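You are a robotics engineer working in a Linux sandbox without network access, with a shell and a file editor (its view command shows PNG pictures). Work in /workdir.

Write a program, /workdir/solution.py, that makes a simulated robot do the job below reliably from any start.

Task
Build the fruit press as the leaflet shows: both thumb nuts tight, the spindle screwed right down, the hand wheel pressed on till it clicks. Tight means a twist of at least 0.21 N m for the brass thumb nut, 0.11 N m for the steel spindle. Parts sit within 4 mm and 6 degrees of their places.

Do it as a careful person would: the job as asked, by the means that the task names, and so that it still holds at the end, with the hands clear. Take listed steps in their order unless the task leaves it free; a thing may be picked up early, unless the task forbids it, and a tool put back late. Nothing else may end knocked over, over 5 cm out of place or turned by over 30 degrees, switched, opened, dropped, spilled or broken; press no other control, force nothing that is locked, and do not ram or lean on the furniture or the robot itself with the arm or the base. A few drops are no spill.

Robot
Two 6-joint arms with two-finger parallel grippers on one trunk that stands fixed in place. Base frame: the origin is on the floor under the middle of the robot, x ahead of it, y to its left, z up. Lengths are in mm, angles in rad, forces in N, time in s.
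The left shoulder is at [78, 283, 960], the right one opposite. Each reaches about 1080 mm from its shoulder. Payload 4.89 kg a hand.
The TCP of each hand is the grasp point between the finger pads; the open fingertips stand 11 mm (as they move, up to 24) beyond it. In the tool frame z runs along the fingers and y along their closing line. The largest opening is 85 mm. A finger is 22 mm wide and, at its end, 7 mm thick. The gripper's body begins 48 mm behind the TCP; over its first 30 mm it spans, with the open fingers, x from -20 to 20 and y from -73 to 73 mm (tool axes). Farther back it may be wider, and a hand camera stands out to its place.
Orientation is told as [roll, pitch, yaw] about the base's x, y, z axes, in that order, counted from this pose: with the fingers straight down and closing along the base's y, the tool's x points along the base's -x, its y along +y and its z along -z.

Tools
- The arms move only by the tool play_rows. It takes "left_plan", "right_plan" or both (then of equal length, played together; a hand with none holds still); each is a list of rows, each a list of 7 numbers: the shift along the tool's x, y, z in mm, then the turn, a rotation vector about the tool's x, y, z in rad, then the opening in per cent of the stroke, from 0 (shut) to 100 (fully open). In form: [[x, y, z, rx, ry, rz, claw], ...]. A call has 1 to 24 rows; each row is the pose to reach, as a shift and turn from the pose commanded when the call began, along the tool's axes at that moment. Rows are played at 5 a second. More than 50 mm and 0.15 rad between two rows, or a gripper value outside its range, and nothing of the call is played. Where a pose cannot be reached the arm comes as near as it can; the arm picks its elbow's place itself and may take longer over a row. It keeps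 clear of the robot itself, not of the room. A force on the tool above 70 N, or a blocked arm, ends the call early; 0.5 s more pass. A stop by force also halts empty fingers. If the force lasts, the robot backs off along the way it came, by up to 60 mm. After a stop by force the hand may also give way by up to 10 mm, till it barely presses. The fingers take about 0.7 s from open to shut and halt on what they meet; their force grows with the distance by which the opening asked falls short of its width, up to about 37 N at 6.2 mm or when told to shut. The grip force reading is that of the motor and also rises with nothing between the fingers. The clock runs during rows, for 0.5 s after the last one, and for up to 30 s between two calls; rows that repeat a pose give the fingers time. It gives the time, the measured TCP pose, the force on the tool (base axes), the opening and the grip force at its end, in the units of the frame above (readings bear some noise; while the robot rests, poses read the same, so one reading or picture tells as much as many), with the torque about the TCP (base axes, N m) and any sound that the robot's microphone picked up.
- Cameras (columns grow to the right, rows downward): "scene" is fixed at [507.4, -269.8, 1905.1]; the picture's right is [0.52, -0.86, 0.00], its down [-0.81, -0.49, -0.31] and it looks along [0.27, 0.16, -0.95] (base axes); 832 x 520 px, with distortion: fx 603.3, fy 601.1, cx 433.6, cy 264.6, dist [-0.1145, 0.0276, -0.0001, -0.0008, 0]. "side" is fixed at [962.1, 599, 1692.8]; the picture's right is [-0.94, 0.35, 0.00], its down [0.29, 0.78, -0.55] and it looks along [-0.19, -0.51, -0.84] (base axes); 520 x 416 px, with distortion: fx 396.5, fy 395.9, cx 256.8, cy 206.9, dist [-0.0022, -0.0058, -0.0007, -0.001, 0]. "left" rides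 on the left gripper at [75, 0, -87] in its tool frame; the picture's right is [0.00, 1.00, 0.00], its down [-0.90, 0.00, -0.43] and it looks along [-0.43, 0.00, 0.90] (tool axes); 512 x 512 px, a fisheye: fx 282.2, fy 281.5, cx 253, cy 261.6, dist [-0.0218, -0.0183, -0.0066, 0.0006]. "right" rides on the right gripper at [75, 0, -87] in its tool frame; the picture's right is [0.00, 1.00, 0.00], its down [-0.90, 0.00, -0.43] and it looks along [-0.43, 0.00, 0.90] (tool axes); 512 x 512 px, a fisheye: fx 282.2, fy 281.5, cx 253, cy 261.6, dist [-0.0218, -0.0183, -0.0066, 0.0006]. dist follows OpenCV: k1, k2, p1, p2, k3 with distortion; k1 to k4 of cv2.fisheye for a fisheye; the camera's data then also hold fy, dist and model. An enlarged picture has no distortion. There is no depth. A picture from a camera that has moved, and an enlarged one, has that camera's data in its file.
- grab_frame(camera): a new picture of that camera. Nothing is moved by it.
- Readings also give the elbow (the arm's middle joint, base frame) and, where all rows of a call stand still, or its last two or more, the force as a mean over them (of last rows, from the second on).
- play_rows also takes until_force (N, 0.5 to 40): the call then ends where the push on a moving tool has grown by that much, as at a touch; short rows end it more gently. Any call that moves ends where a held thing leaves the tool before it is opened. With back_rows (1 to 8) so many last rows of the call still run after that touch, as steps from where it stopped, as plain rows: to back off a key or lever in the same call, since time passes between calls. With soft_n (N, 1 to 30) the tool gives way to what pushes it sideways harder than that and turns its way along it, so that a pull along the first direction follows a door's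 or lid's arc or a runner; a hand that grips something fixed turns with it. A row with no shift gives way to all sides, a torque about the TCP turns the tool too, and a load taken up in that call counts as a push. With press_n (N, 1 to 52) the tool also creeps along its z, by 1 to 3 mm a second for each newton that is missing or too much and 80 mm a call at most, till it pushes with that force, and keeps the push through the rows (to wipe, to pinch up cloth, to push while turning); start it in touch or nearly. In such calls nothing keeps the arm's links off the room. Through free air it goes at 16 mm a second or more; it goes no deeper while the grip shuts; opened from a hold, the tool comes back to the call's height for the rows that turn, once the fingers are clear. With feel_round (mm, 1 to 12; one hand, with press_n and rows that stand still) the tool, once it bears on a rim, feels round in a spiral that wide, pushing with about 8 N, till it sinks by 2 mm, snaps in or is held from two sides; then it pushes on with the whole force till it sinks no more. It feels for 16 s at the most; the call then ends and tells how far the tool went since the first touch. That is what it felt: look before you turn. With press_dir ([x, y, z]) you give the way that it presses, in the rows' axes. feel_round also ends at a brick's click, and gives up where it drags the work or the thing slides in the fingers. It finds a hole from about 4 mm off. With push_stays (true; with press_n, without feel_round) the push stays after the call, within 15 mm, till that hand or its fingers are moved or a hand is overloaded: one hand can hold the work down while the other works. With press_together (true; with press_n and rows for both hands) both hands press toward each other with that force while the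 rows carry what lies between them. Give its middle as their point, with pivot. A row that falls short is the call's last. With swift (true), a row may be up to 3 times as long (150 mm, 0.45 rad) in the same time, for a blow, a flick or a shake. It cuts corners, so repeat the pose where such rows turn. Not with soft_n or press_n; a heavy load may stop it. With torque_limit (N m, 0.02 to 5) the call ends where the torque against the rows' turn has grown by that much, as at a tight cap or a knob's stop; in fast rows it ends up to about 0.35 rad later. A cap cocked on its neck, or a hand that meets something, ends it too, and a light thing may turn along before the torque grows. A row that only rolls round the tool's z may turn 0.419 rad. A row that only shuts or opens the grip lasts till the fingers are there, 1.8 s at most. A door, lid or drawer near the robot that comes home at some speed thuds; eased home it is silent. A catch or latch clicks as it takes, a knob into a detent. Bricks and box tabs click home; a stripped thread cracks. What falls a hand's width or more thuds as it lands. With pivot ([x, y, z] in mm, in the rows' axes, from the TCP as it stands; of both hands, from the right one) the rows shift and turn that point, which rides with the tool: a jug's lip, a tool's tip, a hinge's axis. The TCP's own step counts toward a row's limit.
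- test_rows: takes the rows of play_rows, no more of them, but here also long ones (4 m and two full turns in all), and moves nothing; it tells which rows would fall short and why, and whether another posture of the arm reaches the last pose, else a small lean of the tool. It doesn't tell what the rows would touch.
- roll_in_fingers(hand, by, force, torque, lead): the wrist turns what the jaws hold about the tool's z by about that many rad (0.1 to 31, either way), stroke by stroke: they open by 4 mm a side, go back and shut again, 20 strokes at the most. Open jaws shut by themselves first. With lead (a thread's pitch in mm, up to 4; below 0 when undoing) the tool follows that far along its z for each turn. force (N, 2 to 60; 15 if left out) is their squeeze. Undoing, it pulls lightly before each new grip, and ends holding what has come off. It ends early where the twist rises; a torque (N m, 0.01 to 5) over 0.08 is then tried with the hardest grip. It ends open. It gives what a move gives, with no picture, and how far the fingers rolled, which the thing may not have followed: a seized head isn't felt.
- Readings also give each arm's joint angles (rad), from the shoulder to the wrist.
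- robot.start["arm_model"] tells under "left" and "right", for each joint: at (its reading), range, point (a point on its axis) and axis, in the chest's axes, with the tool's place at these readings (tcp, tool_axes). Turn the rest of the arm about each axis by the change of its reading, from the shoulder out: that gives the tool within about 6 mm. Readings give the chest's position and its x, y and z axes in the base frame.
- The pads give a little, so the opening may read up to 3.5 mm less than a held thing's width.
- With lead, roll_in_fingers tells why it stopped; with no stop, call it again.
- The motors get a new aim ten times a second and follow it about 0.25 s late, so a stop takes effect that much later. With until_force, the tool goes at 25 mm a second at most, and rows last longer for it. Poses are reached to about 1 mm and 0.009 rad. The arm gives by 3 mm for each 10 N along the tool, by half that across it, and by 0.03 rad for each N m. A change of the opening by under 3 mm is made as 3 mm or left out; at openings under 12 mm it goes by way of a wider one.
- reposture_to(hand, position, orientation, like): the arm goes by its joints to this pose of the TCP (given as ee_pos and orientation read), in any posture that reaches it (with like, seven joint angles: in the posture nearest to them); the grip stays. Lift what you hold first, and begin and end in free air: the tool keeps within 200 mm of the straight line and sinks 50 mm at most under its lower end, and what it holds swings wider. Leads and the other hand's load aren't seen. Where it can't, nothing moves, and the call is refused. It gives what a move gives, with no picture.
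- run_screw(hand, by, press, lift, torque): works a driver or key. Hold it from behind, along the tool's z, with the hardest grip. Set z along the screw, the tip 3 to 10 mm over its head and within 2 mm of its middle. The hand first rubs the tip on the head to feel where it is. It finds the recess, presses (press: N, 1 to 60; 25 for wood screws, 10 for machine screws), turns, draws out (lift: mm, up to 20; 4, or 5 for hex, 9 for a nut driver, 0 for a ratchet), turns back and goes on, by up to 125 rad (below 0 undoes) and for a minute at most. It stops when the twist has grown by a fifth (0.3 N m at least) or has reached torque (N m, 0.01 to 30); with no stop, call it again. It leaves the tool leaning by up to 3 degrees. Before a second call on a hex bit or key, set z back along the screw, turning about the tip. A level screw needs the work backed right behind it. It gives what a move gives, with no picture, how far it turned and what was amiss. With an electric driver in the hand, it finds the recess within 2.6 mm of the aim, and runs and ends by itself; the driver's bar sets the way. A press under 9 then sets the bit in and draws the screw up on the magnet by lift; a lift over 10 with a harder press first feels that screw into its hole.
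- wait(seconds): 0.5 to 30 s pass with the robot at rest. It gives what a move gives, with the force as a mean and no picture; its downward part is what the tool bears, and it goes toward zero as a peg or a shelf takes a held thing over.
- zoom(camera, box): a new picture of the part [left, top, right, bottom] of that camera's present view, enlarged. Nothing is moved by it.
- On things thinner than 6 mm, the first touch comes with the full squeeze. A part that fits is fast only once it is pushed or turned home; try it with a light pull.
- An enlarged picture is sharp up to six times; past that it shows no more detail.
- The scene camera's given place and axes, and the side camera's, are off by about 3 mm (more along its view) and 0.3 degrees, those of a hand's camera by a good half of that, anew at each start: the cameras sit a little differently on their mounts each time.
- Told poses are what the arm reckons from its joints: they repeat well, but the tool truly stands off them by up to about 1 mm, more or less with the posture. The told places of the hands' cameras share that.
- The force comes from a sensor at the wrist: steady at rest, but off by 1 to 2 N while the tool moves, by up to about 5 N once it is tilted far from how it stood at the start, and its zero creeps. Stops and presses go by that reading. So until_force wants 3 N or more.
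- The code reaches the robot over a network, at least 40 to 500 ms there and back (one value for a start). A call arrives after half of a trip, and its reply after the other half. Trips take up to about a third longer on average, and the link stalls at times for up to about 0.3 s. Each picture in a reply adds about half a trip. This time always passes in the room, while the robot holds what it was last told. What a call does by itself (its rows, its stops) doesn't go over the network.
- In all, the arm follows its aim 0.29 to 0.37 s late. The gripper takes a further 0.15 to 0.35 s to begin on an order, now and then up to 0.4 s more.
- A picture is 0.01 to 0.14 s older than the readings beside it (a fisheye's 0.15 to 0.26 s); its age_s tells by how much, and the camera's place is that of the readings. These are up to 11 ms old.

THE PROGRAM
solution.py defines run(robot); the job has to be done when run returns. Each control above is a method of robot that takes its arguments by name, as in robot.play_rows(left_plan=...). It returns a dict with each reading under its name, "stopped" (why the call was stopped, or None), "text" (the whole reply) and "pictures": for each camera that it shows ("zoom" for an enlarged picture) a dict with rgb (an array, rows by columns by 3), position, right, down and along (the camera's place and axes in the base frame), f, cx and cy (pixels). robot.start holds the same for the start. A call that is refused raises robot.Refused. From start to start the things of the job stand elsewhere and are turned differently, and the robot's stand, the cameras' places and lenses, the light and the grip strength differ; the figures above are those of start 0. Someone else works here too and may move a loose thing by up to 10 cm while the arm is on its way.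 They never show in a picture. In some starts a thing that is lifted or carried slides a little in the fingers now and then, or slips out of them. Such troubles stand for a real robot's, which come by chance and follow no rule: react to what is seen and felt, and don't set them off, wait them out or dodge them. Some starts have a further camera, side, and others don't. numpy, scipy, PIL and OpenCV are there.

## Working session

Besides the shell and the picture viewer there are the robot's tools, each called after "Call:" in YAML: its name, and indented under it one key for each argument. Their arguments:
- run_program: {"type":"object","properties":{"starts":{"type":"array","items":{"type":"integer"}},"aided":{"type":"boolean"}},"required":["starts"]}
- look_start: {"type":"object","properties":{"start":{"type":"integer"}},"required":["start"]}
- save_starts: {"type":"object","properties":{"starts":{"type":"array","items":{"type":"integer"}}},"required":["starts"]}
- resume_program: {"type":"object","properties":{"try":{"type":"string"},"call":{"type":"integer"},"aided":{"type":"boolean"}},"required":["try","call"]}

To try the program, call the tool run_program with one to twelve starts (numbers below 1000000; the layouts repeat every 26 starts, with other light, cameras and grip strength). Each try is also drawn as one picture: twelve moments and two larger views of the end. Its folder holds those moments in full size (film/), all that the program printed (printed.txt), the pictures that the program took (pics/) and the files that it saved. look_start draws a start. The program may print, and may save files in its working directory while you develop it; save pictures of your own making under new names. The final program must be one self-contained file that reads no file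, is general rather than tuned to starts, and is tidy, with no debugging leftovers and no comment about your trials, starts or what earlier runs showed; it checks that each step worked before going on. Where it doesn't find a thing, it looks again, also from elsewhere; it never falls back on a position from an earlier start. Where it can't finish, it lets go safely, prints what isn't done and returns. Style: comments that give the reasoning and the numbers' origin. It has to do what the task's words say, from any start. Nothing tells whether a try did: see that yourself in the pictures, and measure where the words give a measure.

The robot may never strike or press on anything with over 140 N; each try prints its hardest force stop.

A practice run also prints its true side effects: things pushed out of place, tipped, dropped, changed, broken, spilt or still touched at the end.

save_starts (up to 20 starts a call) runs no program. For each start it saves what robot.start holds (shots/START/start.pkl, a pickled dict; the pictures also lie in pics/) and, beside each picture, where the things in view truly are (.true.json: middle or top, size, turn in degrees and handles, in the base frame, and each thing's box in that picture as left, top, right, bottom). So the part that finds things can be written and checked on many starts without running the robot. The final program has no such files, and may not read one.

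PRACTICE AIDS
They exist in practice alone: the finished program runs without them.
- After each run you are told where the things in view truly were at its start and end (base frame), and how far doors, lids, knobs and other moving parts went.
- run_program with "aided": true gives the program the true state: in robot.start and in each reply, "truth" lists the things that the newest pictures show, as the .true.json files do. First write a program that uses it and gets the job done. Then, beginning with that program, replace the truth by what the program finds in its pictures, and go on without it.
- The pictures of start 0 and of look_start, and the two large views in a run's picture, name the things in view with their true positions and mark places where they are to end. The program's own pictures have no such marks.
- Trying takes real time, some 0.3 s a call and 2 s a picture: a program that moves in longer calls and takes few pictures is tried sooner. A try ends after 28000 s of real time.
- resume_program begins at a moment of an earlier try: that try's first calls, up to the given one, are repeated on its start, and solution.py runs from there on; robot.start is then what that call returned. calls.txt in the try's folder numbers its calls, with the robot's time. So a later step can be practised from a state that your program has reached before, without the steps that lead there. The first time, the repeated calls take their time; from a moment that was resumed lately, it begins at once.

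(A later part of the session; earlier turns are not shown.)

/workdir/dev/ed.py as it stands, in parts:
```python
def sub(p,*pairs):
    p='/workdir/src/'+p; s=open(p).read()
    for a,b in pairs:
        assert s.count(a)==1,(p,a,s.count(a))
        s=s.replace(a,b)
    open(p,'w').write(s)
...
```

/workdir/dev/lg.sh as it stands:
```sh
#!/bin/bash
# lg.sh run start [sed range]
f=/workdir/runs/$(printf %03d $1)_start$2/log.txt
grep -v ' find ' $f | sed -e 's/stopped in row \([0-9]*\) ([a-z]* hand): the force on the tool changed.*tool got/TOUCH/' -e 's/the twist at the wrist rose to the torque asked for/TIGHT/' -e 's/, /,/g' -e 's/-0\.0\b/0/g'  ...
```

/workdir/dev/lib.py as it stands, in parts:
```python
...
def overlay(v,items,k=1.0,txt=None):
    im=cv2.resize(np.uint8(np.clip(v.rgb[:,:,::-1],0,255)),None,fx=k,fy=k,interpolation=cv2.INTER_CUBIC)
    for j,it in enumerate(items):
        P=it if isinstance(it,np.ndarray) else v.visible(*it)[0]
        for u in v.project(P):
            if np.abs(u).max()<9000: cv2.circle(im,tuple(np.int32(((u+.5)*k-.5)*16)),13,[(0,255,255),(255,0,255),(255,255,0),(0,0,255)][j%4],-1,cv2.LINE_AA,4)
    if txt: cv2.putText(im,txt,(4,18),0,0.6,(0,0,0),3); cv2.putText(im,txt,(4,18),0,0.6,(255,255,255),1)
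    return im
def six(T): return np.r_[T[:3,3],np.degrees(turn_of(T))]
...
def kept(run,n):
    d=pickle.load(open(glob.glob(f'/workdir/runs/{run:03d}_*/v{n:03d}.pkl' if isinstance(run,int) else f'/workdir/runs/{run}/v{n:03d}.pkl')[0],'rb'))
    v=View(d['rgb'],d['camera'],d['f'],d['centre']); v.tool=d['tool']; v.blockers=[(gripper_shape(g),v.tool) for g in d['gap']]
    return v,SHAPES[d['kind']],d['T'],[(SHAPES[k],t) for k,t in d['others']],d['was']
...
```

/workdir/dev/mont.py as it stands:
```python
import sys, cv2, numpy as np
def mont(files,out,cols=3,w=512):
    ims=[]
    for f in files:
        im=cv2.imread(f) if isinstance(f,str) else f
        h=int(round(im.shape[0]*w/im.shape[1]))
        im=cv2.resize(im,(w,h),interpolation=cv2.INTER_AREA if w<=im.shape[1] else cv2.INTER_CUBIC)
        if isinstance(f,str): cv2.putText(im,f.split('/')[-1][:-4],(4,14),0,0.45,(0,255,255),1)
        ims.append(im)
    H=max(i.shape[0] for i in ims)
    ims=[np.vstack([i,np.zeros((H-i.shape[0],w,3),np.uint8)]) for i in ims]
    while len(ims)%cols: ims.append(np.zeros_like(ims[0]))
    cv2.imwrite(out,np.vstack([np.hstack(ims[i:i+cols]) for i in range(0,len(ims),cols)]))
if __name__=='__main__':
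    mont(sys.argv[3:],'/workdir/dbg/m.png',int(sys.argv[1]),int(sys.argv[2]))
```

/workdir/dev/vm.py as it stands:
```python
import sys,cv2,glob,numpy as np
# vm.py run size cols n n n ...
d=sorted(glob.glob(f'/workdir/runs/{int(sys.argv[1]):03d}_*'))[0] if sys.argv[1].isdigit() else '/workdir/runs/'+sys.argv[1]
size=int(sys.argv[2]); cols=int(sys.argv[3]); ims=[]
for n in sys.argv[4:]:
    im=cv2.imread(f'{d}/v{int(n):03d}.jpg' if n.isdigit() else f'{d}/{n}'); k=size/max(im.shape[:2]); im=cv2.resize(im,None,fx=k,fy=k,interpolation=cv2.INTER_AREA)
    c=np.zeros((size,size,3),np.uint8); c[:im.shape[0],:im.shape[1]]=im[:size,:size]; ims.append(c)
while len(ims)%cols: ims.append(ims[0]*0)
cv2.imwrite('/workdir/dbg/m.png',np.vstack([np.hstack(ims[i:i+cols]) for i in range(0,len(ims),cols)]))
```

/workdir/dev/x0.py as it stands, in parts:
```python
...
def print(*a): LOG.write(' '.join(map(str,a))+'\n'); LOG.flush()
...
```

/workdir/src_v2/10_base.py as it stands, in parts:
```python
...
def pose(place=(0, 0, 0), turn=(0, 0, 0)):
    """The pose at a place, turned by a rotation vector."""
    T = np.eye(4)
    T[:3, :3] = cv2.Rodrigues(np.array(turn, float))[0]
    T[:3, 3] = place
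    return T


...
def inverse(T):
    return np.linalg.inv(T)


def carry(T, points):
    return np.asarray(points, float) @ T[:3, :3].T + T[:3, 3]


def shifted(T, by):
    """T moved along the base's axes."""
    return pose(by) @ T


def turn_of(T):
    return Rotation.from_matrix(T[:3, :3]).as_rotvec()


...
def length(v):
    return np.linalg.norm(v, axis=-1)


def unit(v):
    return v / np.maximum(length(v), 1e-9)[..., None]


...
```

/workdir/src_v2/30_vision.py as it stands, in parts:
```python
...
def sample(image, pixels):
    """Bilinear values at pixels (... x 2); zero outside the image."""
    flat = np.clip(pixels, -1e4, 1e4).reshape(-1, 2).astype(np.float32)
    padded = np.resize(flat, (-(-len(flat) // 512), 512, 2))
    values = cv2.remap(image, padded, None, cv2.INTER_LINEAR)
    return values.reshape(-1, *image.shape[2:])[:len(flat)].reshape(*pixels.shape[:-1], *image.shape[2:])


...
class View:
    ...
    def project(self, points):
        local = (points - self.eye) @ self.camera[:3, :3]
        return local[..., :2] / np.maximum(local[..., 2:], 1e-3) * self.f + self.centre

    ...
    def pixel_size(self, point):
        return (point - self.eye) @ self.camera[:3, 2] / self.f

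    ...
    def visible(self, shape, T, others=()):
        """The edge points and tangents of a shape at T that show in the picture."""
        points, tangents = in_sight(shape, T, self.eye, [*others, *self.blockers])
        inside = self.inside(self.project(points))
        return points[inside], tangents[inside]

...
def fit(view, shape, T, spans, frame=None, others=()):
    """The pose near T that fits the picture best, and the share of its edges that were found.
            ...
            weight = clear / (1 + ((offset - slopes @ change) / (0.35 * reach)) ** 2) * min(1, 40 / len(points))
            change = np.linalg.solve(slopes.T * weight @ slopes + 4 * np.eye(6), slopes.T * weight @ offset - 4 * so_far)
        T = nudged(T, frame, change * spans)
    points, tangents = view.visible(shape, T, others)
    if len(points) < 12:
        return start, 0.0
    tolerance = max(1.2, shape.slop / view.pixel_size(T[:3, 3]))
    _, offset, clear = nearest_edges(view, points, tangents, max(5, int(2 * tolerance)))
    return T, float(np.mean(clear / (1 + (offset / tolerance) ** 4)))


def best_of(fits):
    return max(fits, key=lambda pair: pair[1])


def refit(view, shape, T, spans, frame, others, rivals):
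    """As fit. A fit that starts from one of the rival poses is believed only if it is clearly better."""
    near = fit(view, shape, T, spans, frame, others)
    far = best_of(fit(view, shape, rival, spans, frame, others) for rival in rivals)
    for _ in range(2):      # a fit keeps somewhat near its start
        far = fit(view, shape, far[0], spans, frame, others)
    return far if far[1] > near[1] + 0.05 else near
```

View /workdir/dbg/m.png

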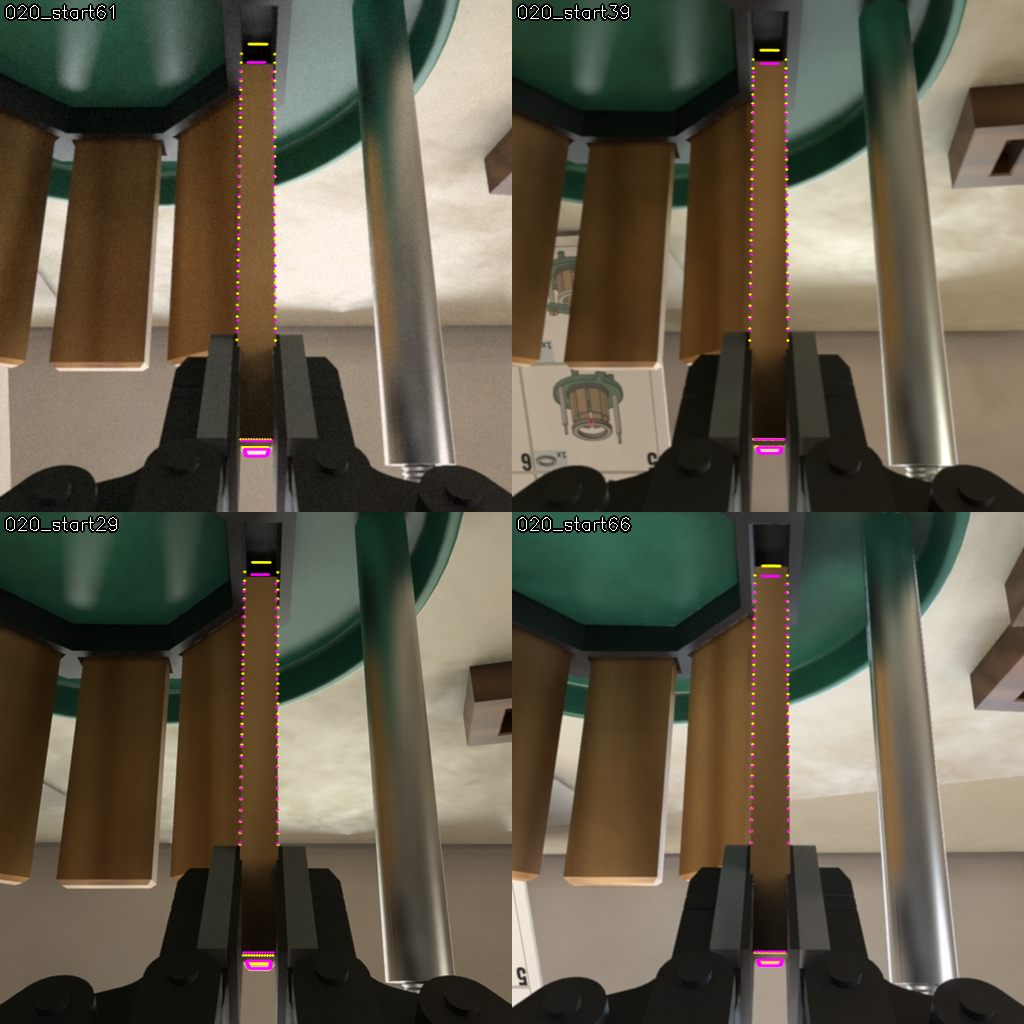

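```bash
cd /workdir && cat > dev/t30.py <<'EOF'
exec(open('/workdir/dev/lib.py').read())
ims=[]
for run,n in (('020_start61',27),('020_start39',25),('020_start29',23),('020_start66',32),('020_start44',None),('020_start37',None)):
    if n is None:
        L=open(f'runs/{run}/log.txt').read().split('\n')
        i=[k for k,l in enumerate(L) if 'PLAN stave left 0.79' in l][0]
        n=int([l for l in L[i:i+5] if ' see ' in l][1].split()[2])
    v,sh,T,oth,was=kept(run,n)
    c=v.project(carry(was,np.zeros(3))).astype(int)
    print(run,n,six(T)-six(was),carry(inverse(was),v.eye),v.pixel_size(was[:3,3]))
    v.rgb=255*(v.rgb/255)**0.45
    im=overlay(v,[],4.0)
    for p,col in (((15,0,1.5),(0,0,255)),((-15,0,1.5),(0,0,255)),((13.5,0,0),(0,255,255)),((-13.5,0,0),(0,255,255))):
        u=(v.project(carry(was,np.array(p)))+.5)*4
        cv2.circle(im,tuple(np.int32(u)),3,col,-1)
    x,y=max(c[0]-40,0)*4,max(c[1]-20,0)*4
    ims.append(im[y:y+400,x:x+320])
cv2.imwrite('dbg/m.png',np.vstack([np.hstack(ims[:3]),np.hstack(ims[3:])]))
EOF
python3 dev/t30.py
```

```text
020_start61 27 [-6.31  0.45 -0.96  0.42  3.5  -0.04] [-133.78   -0.4   102.2 ] 0.27709705818501595
020_start39 25 [-4.9   0.03 -0.6   0.16  2.79 -0.01] [-130.78   -0.05  100.92] 0.28071877112761984
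020_start29 23 [-5.04  0.24 -0.22  0.23  3.38 -0.16] [-133.01    1.37  102.93] 0.2770354300116604
020_start66 32 [-3.89  0.26 -0.4   0.19  2.66 -0.12] [-129.46    0.19  101.05] 0.2807981462897766
020_start44 25 [ 0.12 -0.01 -0.74  0.06  2.    0.08] [-128.79    1.18  100.42] 0.28087005636886864
020_start37 27 [-1.15 -0.04 -0.72  0.06  2.33 -0.19] [-130.56    1.48  100.05] 0.28084425515382244
```

View /workdir/dbg/m.png

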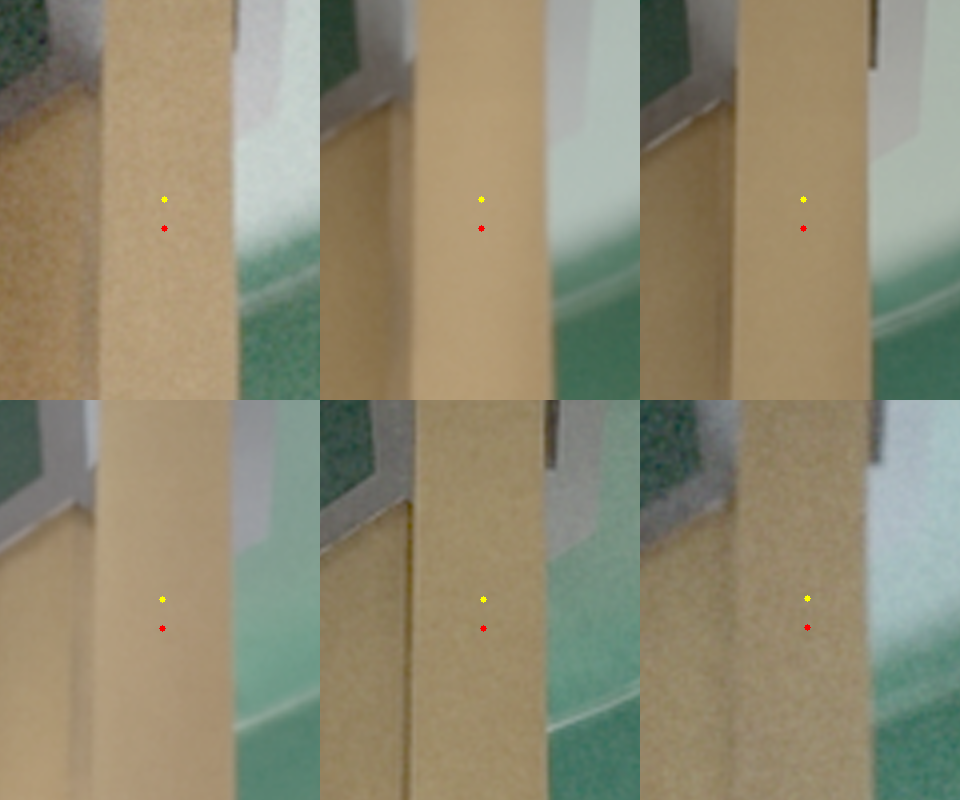

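```bash
cd /workdir && sed -i 's/c=v.project(carry(was,np.zeros(3)))/c=v.project(carry(was,np.array([-15,0,1.5])))/' dev/t30.py && python3 dev/t30.py >/dev/null
```

```text
(no output)
```

View /workdir/dbg/m.png

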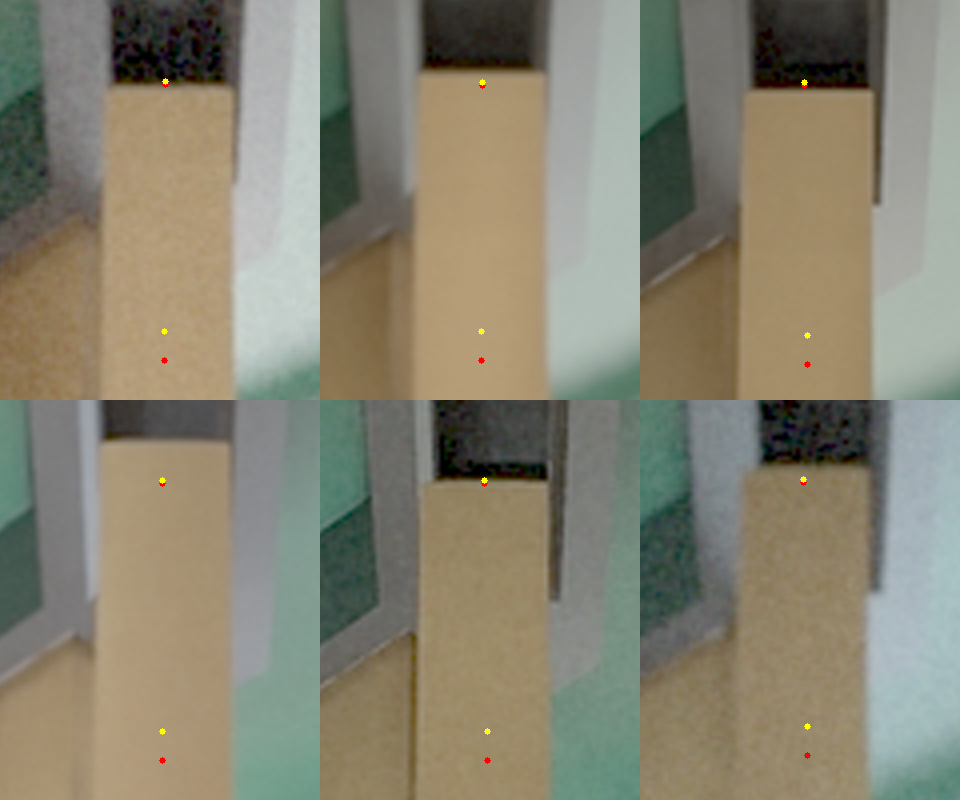

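```bash
cd /workdir && cat > dev/t30.py <<'EOF'
exec(open('/workdir/dev/lib.py').read())
ims=[]
for run,n in (('020_start61',27),('020_start39',25),('020_start29',23),('020_start66',32),('020_start44',25),('020_start37',27)):
    v,sh,T,oth,was=kept(run,n)
    near,q=fit(v,sh,was,[1.5, 1, 1.5, 0.015, 0.02, 0.02],v.tool,oth)
    print(run,n,six(T)-six(was),six(near)-six(was),q,fit(v,sh,was,[0]*6,v.tool,oth)[1],fit(v,sh,T,[0]*6,v.tool,oth)[1],len(v.visible(sh,was,oth)[0]),len(v.visible(sh,T,oth)[0]))
    c=v.project(carry(was,np.array([-15,0,94]))).astype(int)
    v.rgb=255*(v.rgb/255)**0.6
    for t in (was,T):
        im=overlay(v,[(sh,t,oth)],4.0)
        x,y=max(c[0]-30,0)*4,max(c[1]-20,0)*4
        ims.append(im[y:y+240,x:x+240])
cv2.imwrite('dbg/m.png',np.vstack([np.hstack(ims[i:i+4]) for i in (0,4,8)]))
EOF
python3 dev/t30.py
```

```text
020_start61 27 [-6.31  0.45 -0.96  0.42  3.5  -0.04] [ 0.63  0.15 -0.19  0.13 -0.38  0.05] 0.8017991791604412 0.680307283576146 0.8754437612107716 138 140
020_start39 25 [-4.9   0.03 -0.6   0.16  2.79 -0.01] [-1.03 -0.08  0.03  0.06  0.04 -0.04] 0.8127637508213533 0.7017422319776894 0.8745834712759871 138 140
020_start29 23 [-5.04  0.24 -0.22  0.23  3.38 -0.16] [-0.04  0.17  0.56  0.09 -0.14 -0.01] 0.8285440055487217 0.40541466356636524 0.911003927535578 138 138
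020_start66 32 [-3.89  0.26 -0.4   0.19  2.66 -0.12] [-0.01  0.21  0.3   0.17 -0.33 -0.01] 0.6241861307504337 0.45654815489744593 0.8879115719227161 138 138
020_start44 25 [ 0.12 -0.01 -0.74  0.06  2.    0.08] [-0.02 -0.02 -0.08  0.02  0.03  0.05] 0.8277558787341955 0.8258888937561132 0.8822810700116153 138 136
020_start37 27 [-1.15 -0.04 -0.72  0.06  2.33 -0.19] [-1.28 -0.03  0.    0.2   0.06 -0.16] 0.7060651280160974 0.5896745038270498 0.8365030251874566 138 138
```

View /workdir/dbg/m.png

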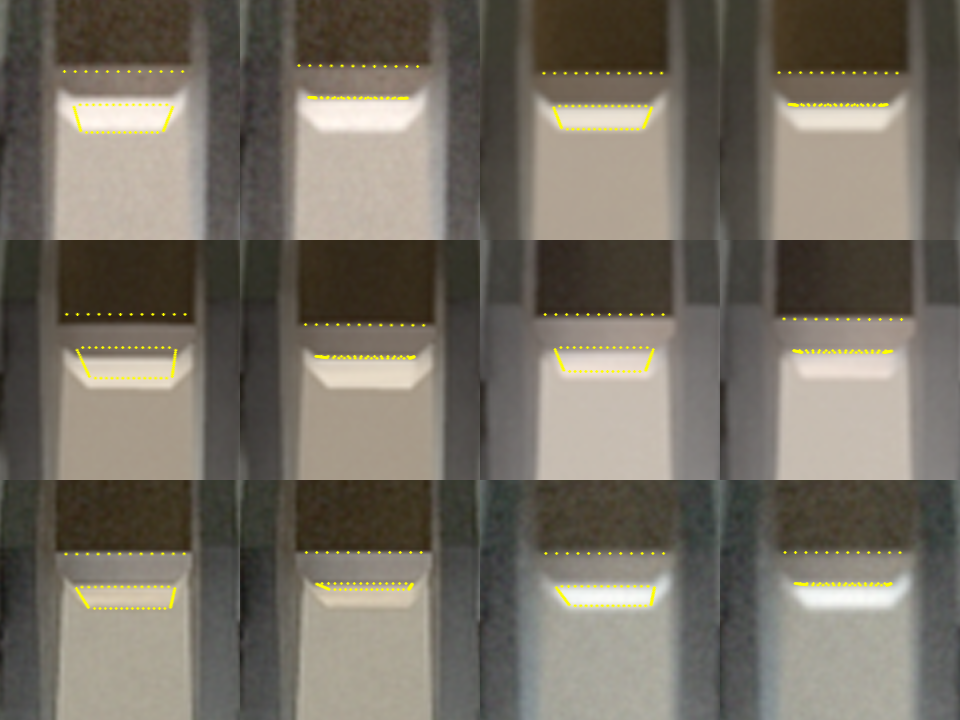

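```bash
cd /workdir && dev/lg.sh 20 27 '1,24' | cut -c1-200; dev/lg.sh 20 27 '25,60' | grep -v lowered | cut -c1-170
```

```text
#15 spindle in block 0.77
#17 see 1 pan 0.78 [806.7,-138.3,739.5,0,0,-88.6] d [-2.3,-7.2,-0.5,0,0,0.2] 
#17 PULL 1.04 None
#17 cost 1.14
#17 PLAN ring right 0.00 18
#20 see 2 ring 0.74 [860.4,-350.6,740.2,0,0,-9.8] d [0.1,-1.6,0.2,0,0,0.1] 
#23 gripped 17.80 [0.9,1,0.4]
#28 see 3 ring 0.75 [806.1,-138.8,796.7,0.8,1.2,91.3] d [-0.5,-0.2,-3.6,-0.2,1.1,0] 
#29 see 4 pan 0.76 [806.1,-137.5,740,0,0,-88.1] d [-0.6,0.8,0,0,0,0.5] 
#31 lowered None 0.50 [0.4,-0.2,4.1] 17.80
#35 see 5 ring 0.68 [806.4,-137.4,776,-0.1,0.1,92] d [0.4,0.1,0,-0.1,0,0.1] 
#35 cost 4.24
#35 PLAN stave left -0.52 30
#40 see 6 stave 0.86 [917.5,43.7,748,0.2,0,18.4] d [-0.2,2.7,0,0.2,0.1,0.1] 
#43 gripped 30.10 [-0.6,1,0.2]
#47 see 7 stave 0.81 [808.1,-187.7,807,0,0.2,2.1] d [0.1,-0.5,-0.2,-0.2,0.1,0.1] ERR[0,0,3]
#48 see 8 ring 0.82 [806.1,-136,776.2,0,0,91.9] d [0.1,1.5,0.2,0,0,0] 
#50 lowered TOUCH 2.69 [-0.1,0,0.8] 30.10
#54 see 9 stave 0.82 [807.7,-186.3,806.5,-0.1,0.2,2.1] d [-0.1,0,0.1,0,0,0] ERR[0,1,3]
#55 see 10 ring 0.74 [806.1,-135.9,775.5,0,0,91.8] d [-0.1,0,-0.5,0,0,-0.1] 
#57 lowered None 3.34 [-1.7,-0.2,6] 30.10
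#60 lowered None 3.34 [-2.4,0.1,6.1] 30.10
#63 lowered None 3.14 [-1.7,-2.4,5.3] 30.10
#66 lowered None 3.34 [-0.6,-3,6.1] 30.10
#113 TROUBLE the stave stops 3 mm short of its place
#116 see 11 stave 0.83 [915.1,46,773.3,3.8,0.8,18] d [-1.6,5.3,-3.4,3.8,1.1,-0.3] ERR[0,1,4] TILT4
#117 see 12 rack 0.85 [897.4,103.4,740.8,0,0,18.3] d [-0.4,2.6,0.8,0,0,0] 
#121 TROUBLE the stave stops 3 mm short of its place
#123 see 13 stave 0.81 [917.2,44.1,775.9,0.6,-0.1,18.2] d [0,0,0,0,0,0] 
#124 see 14 rack 0.87 [897.7,103.4,740.3,0,0,18.4] d [0.3,0,0.3,0,0,0.1] 
#130 see 15 stave 0.77 [917.8,43.7,747.6,3.9,0.7,18.5] d [0.2,0,-0.4,3.7,1.3,0.1]  TILT4
#142 scene pan 0.55 [806.6,-138.4,740,0,0,-88.7]
#142 scene rack 0.87 [739.9,112,740,0,0,167.4]
#142 scene rack 0.66 [898.3,100.2,740,0,0,18.4]
#142 scene hoop 0.64 [873.4,-597.5,740,0,0,0]
#142 scene bar 0.88 [862.4,268.4,740,0,0,17.4]
#142 scene wheel 0.83 [660.6,-527.2,740,0,0,0]
#142 scene plate 0.64 [709.3,-310.1,740,0,0,0]
#142 scene block 0.82 [729.6,-420.1,740,0,0,2.2]
#142 scene nut 0.84 [628.6,-232.4,740,0,0,0]
#142 scene nut 0.78 [658.5,-398.1,740,0,0,0]
#142 lost []
#142 cost 4.25
```

```bash
cd /workdir && python3 dev/vm.py 020_start27 500 2 6 7 && python3 - <<'EOF'
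exec(open('/workdir/dev/lib.py').read())
v,sh,T,oth,was=kept('020_start27',7)
print(carry(inverse(was),v.eye))
for dz in (0,-1,-2,-3,-4):
  for dy in (0,):
    t,q=fit(v,sh,shifted(was,dz*Z),[1.5, 1, 1.5, 0.015, 0.02, 0.02],v.tool,oth); print(dz,six(t)-six(was),q)
EOF
```

```text
[  0.2  -13.38 205.65]
0 [ 0.14 -0.54 -0.18 -0.17  0.12  0.12] 0.8139437877261089
-1 [ 0.13 -0.55 -0.4  -0.18  0.11  0.11] 0.8274301649966666
-2 [ 0.11 -0.59 -2.09 -0.31 -0.01  0.01] 0.7924757282840383
-3 [ 0.16 -0.61 -2.96 -0.38 -0.12 -0.01] 0.8594320627709657
-4 [ 0.16 -0.61 -3.09 -0.39 -0.12 -0.01] 0.859565843833003
```

View /workdir/dbg/m.png

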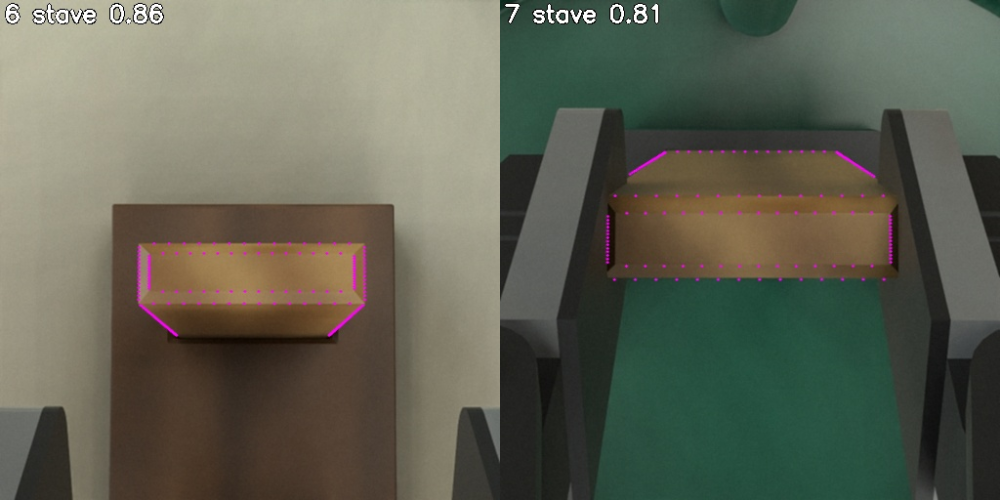

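```bash
cd /workdir && cat dev/ed.py && python3 - <<'EOF'
exec(open('dev/ed.py').read())
sub('30_vision.py',
('''    flat = np.clip(pixels, -1e4, 1e4).reshape(-1, 2).astype(np.float32)
    padded = np.resize(flat, (-(-len(flat) // 512), 512, 2))
''','''    flat = np.clip(pixels, -1e4, 1e4).reshape(-1, 2).astype(np.float32)
    padded = np.resize(flat, (len(flat) // 512 + 1, 512, 2))
'''),
('''    return T, float(np.mean(clear / (1 + (offset / tolerance) ** 4)))
''','''    # An edge that is seen end-on has all its samples in one spot, and counts for little.
    broadside = np.minimum(0.3, length(np.cross(tangents, unit(points - view.eye))))
    return T, float(np.average(clear / (1 + (offset / tolerance) ** 4), weights=broadside + 1e-6))
'''))
EOF
cat > dev/t31.py <<'EOF'
exec(open('/workdir/dev/lib.py').read())
import re
print(sample(np.zeros((9,9),np.float32),np.zeros((0,2))).shape)
def load_fit(v,sh,was,oth):
    aim=v.tool; hold=inverse(aim)@was
    level=unit(aim[:3,0]*[1,1,0])
    slides = [(drop,0, turn) for drop in range(-6, 19, 3) for turn in (-0.05, 0, 0.05)]
    slides += [(0,0, turn) for turn in np.arange(-0.24, 0.25, 0.04)]+[(0,s,0) for s in (-3,3)]
    rivals = [shifted(aim @ pose(turn=turn * Y) @ hold, s*level-drop * Z) for drop,s, turn in slides]
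    return refit(v, sh, was, [1.5, 1, 1.5, 0.015, 0.02, 0.02], aim, oth, rivals)
fs=sorted(glob.glob('/workdir/runs/020_*/log.txt')+glob.glob('/workdir/runs/019_*/log.txt'))
k=int(sys.argv[1])
for f in fs[k::2]:
    L=open(f).read().split('\n'); run=f.split('/')[3]
    for a,b in zip(L,L[1:]):
        if ' PLAN ' in a: kind=a.split('PLAN')[1].split('[')[0].strip()
        if 'gripped' in a and ' see ' in b:
            n=int(b.split()[2])
            if 'stave' not in kind and n%2: continue
            v,sh,T,oth,was=kept(run,n)
            t,q=load_fit(v,sh,was,oth)
            d0=np.r_[(T-was)[:3,3],np.degrees(turn_of(T@inverse(was)))]; d=np.r_[(t-was)[:3,3],np.degrees(turn_of(t@inverse(was)))]
            if np.abs(d).max()>1.5 or np.abs(d-d0).max()>0.8: print(run,n,kind,'%.2f'%q,d.round(1),'old',d0.round(1),b[b.index('ERR'):] if 'ERR' in b else '',flush=True)
EOF
(timeout 560 python3 dev/t31.py 0 > dbg/a.txt 2>&1 &  timeout 560 python3 dev/t31.py 1 > dbg/b.txt 2>&1; wait); cat dbg/a.txt dbg/b.txt
```

```text
def sub(p,*pairs):
    p='/workdir/src/'+p; s=open(p).read()
    for a,b in pairs:
        assert s.count(a)==1,(p,a,s.count(a))
        s=s.replace(a,b)
    open(p,'w').write(s)
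def between(p,a,b,new):
    p='/workdir/src/'+p; s=open(p).read(); i=s.index(a); j=s.index(b,i) if b else len(s)
    open(p,'w').write(s[:i]+new+s[j:])
(0,)
019_start33 25 stave left 0.79 8 0.85 [-1.5  0.2 -0.2  0.1  0.1 -0.1] old [-1.4  0.2 -1.1  0.4  2.9 -0.2] 
019_start33 86 wheel right 0.00 25 0.84 [-0.5  0.   0.  -0.8  2.4  0. ] old [-0.5  0.  -0.  -0.6  2.4  0. ] 
019_start35 23 stave left 0.79 8 0.92 [-1.5  0.3  0.8  0.2  0.3 -0.1] old [-1.3  0.3 -0.1  0.2  3.1 -0.2] 
020_start26 23 stave left 0.79 8 0.84 [-0.8  0.1  0.4  0.1 -0.1  0.2] old [-2.6 -0.1  1.2 -0.1  2.6  0.1] 
020_start29 23 stave left 0.79 8 0.91 [-0.   0.2  0.6  0.1 -0.1 -0. ] old [-5.   0.2 -0.2  0.2  3.4 -0.2] 
020_start36 45 stave left 0.79 8 0.85 [-2.8 -0.1 -1.2 -0.   2.5  0. ] old [-2.8 -0.1 -1.2 -0.   2.5  0. ] ERR[-3, 0, -1]
020_start38 25 stave left 0.79 8 0.89 [-1.   0.   0.9  0.   0.   0.1] old [-3.6 -0.1  0.  -0.2  3.4  0.2] 
020_start43 22 stave left 0.26 8 0.89 [-0.1  1.8  0.4  0.6  0.   0. ] old [-0.1  1.8  0.4  0.6  0.   0. ] 
020_start43 30 stave left 0.79 8 0.82 [-2.2  0.1  0.3  0.2  0.4 -0.2] old [-3.9  0.1  1.1  0.2  2.7 -0. ] 
020_start61 27 stave left 0.79 8 0.91 [ 0.6  0.2 -0.2  0.1 -0.4  0. ] old [-6.3  0.5 -1.   0.4  3.5 -0. ] ERR[-5, 0, -1]
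020_start61 50 stave right 0.79 8 0.97 [-4.   0.2  0.8  0.1  1.7 -0.2] old [-4.   0.2  0.8  0.1  1.7 -0.2] 
(0,)
019_start32 88 spindle right 0.00 26 0.92 [-3.  -0.4  5.7  0.4  0.9 -0. ] old [-3.  -0.4  5.7  0.4  0.8  0. ] 
019_start34 74 aside spindle right 1.05 26 0.76 [ 1.3  0.4  0.7  0.4 -2.6 -0.1] old [ 0.8  0.3  0.6  0.3 -0.3 -0.1] 
019_start40 12 stave left 0.00 30 0.93 [-0.   0.4 -1.7 -0.   0.   0.1] old [-0.   0.4 -1.5 -0.1  0.   0.1] 
019_start40 20 stave left 0.26 8 0.81 [-0.1 -1.2 -3.5 -0.7  0.   0. ] old [-0.1 -1.2 -3.5 -0.7  0.   0.1] 
019_start45 11 stave right 0.00 8 0.81 [-0.1 -0.7 -1.7 -0.1 -0.3 -0. ] old [ 0.1 -0.7 -2.1 -0.2 -0.2 -0.1] 
019_start45 29 stave left 0.00 8 0.89 [-0.5 -0.4 -2.4 -0.2  0.2 -0. ] old [-0.5 -0.4 -2.4 -0.2  0.2 -0. ] 
020_start27 61 stave left 0.26 8 0.79 [-0.   0.  -6.7  0.7 -0.7 -0.1] old [-0.   0.  -6.7  0.7 -0.7 -0.1] 
020_start37 27 stave left 0.79 8 0.77 [-1.3 -0.   0.   0.2  0.1 -0.2] old [-1.1 -0.  -0.7 -0.   2.3 -0.2] 
020_start39 25 stave left 0.79 8 0.91 [-1.  -0.1  0.   0.1  0.  -0. ] old [-4.9  0.  -0.6  0.2  2.8 -0. ] 
020_start39 82 wheel right 0.00 25 0.82 [-0.1 -0.1  0.1 -1.   1.7 -0. ] old [-0.1 -0.1  0.1 -1.   1.7 -0. ] 
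020_start44 13 stave right 0.26 8 0.90 [-1.  -1.2 -2.1 -0.1  0.   0.1] old [-1.  -1.2 -2.1 -0.1  0.   0.1] 
020_start44 25 stave left 0.79 8 0.94 [-0.  -0.  -0.1  0.   0.   0. ] old [ 0.1 -0.  -0.7  0.1  2.   0.1] 
020_start66 32 stave left 0.79 8 0.87 [-3.9  0.3 -0.4  0.2  2.7 -0.1] old [-3.9  0.3 -0.4  0.2  2.7 -0.1] ERR[3, 1, 0]
```

```bash
cd /workdir && cat > dev/t30.py <<'EOF'
exec(open('/workdir/dev/lib.py').read())
ims=[]
for run,n in (('020_start36',45),('020_start61',50),('020_start66',32)):
    v,sh,T,oth,was=kept(run,n)
    aim=v.tool; level=unit(aim[:3,0]*[1,1,0]); print(run,level,carry(inverse(was),v.eye))
    D=lambda t:np.r_[(t-was)[:3,3],np.degrees(turn_of(t@inverse(was)))].round(1)
    cands=[]
    for s in (0,-2,2,-4,4):
        t,q=fit(v,sh,shifted(was,s*level),[1.5, 1, 1.5, 0.015, 0.02, 0.02],v.tool,oth); print('  ',s,D(t),'%.2f'%q); cands.append((t,q))
    print('  old',D(T),fit(v,sh,T,[0]*6,v.tool,oth)[1])
    v.rgb=255*(v.rgb/255)**0.6
    for p in ((-15,0,94),(-15,0,1)):
      c=v.project(carry(was,np.array(p))).astype(int)
      for t in (best_of(cands)[0],T):
        im=overlay(v,[(sh,t,oth)],4.0)
        x,y=max(c[0]-30,0)*4,max(c[1]-30,0)*4
        ims.append(im[y:y+240,x:x+240])
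cv2.imwrite('dbg/m.png',np.vstack([np.hstack(ims[i:i+4]) for i in (0,4,8)]))
EOF
python3 dev/t30.py
```

```text
020_start36 [-1.   -0.05 -0.  ] [-131.64   -0.73   99.92]
   0 [ 0.8  0.1 -0.6  0.1  0.1 -0.1] 0.76
   -2 [ 0.9  0.1 -0.7  0.   0.4 -0.1] 0.73
   2 [ 0.6  0.  -0.3  0.2 -0.7 -0.3] 0.74
   -4 [ 1.1  0.1 -1.1  0.1  1.5 -0.2] 0.75
   4 [ 0.4  0.1  0.   0.3 -1.6 -0.2] 0.71
  old [-2.8 -0.1 -1.2 -0.   2.5  0. ] 0.8484599893241227
020_start61 [-1.    0.01 -0.  ] [-129.21    2.02   99.85]
   0 [-2.3  0.1  0.8  0.1  1.3 -0.1] 0.82
   -2 [-0.4  0.4  0.7  0.3  1.2  0.9] 0.77
   2 [-3.9  0.2  0.8  0.1  1.2 -0.1] 0.95
   -4 [1.7 0.5 0.7 0.3 1.2 0.9] 0.64
   4 [-4.1  0.2  1.2  0.   0.4 -0. ] 0.84
  old [-4.   0.2  0.8  0.1  1.7 -0.2] 0.9708368257370982
020_start66 [-1.    0.03 -0.  ] [-129.46    0.19  101.05]
   0 [-0.   0.2  0.3  0.2 -0.3 -0. ] 0.70
   -2 [ 2.2  0.2  0.2  0.2 -0.4 -0.1] 0.63
   2 [-3.9  0.3  0.3  0.2  0.3 -0.1] 0.74
   -4 [ 4.4  0.3  0.1  0.3 -0.5 -0.2] 0.58
   4 [-4.   0.3  0.5  0.1 -0.2  0.1] 0.85
  old [-3.9  0.3 -0.4  0.2  2.7 -0.1] 0.8661924022640367
```

View /workdir/dbg/m.png

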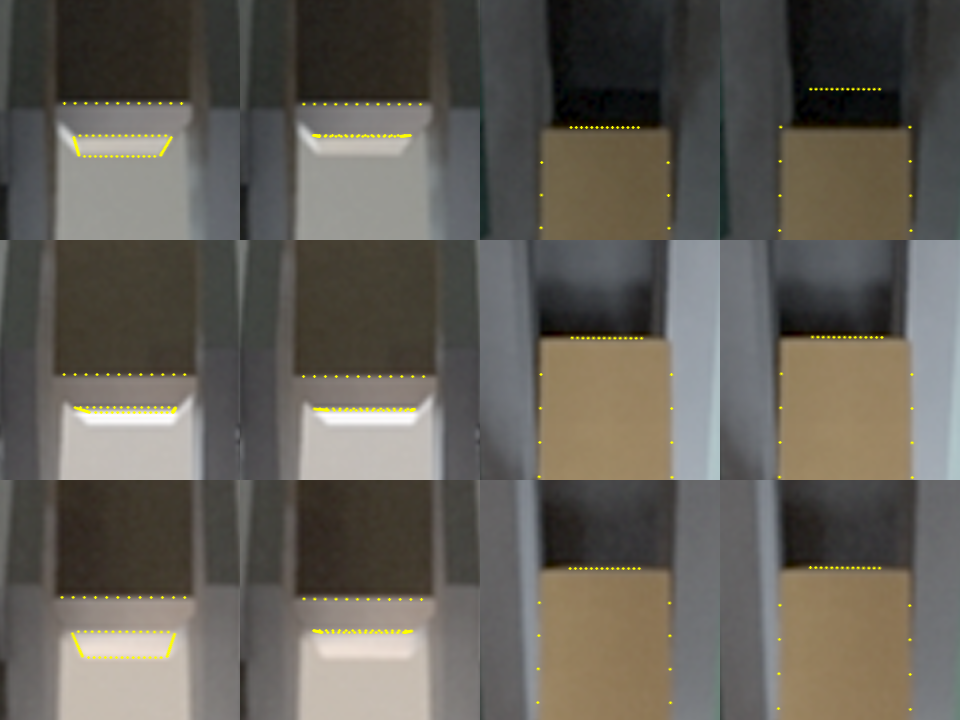

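```bash
cd /workdir && ls -t dev | head -20; grep -l load_bench dev/*.py; head -c 1200 dev/x3.py; sed -n '238,245p;296,301p' runs/020_start36/calls.txt | cut -c1-150
```

```text
t30.py
t31.py
slides.py
t27.py
t25.py
t26.py
lib.py
dbg.py
ed.py
t24.py
t23.py
t22.py
t21.py
t20.py
t19.py
t18.py
lg.sh
t17.py
x4.py
x3.py
dev/dbg.py
dev/lib.py
def resume(robot,path,s):
    st=_pickle.load(open(f'/workdir/shots/{s}/start.pkl','rb'))
    print([k for k in robot.start if not k.startswith(('left','right'))])
    robot.start={**robot.start,'arm_model':st['arm_model'],'pictures':st['pictures']}
    h=Hands(robot); b=h.bench
    b.table,W=_pickle.load(open(path,'rb'))
    for k,T,ho,f in W: b.add(k,T).fitted=f
    for t,w in zip(b.things,W): t.holder=None if w[2] is None else b.things[w[2]]
    return h
def run(robot):
    robot=_Spy(robot); _CALLS[0]=224
    h=resume(robot,'/workdir/runs/013_start0/bench224.pkl',0); b=h.bench; pan=b.one('pan')
    for a in h.arms:
        a.set_gap(86); note('cal',a.calibrate(),inverse(CAMERA)@a.mount)
    def done(plan):
        plan.thing.fitted=True; plan.thing.holder=pan; a=plan.arm
        a.free_move(back(a.aim,LOOK_FROM),mm=12); save_bench(b,'bench%d.pkl'%_CALLS[0])
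    def twist(plan,lim):
        a=plan.arm; a.free_move(plan.thing.T@plan.grip.pose,mm=4); a.set_gap(0,2); t0=a.torque
        for k in range(4):
            st=a.move(a.aim@pose(turn=0.04*Z),rad=0.015,torque_limit=lim); note('twist',st,a.torque-t0,a.measured)
            if st: break
        a.set_gap(44,2)
    for side in238 594.0 s play_rows
239 595.7 s play_rows
240 598.1 s play_rows
241 598.3 s zoom
242 605.0 s play_rows
243 606.1 s play_rows
244 611.1 s play_rows
245 611.3 s zoom
296 734.1 s play_rows
297 735.9 s play_rows
298 738.4 s play_rows
299 738.7 s zoom
300 740.5 s play_rows
301 745.5 s play_rows
```

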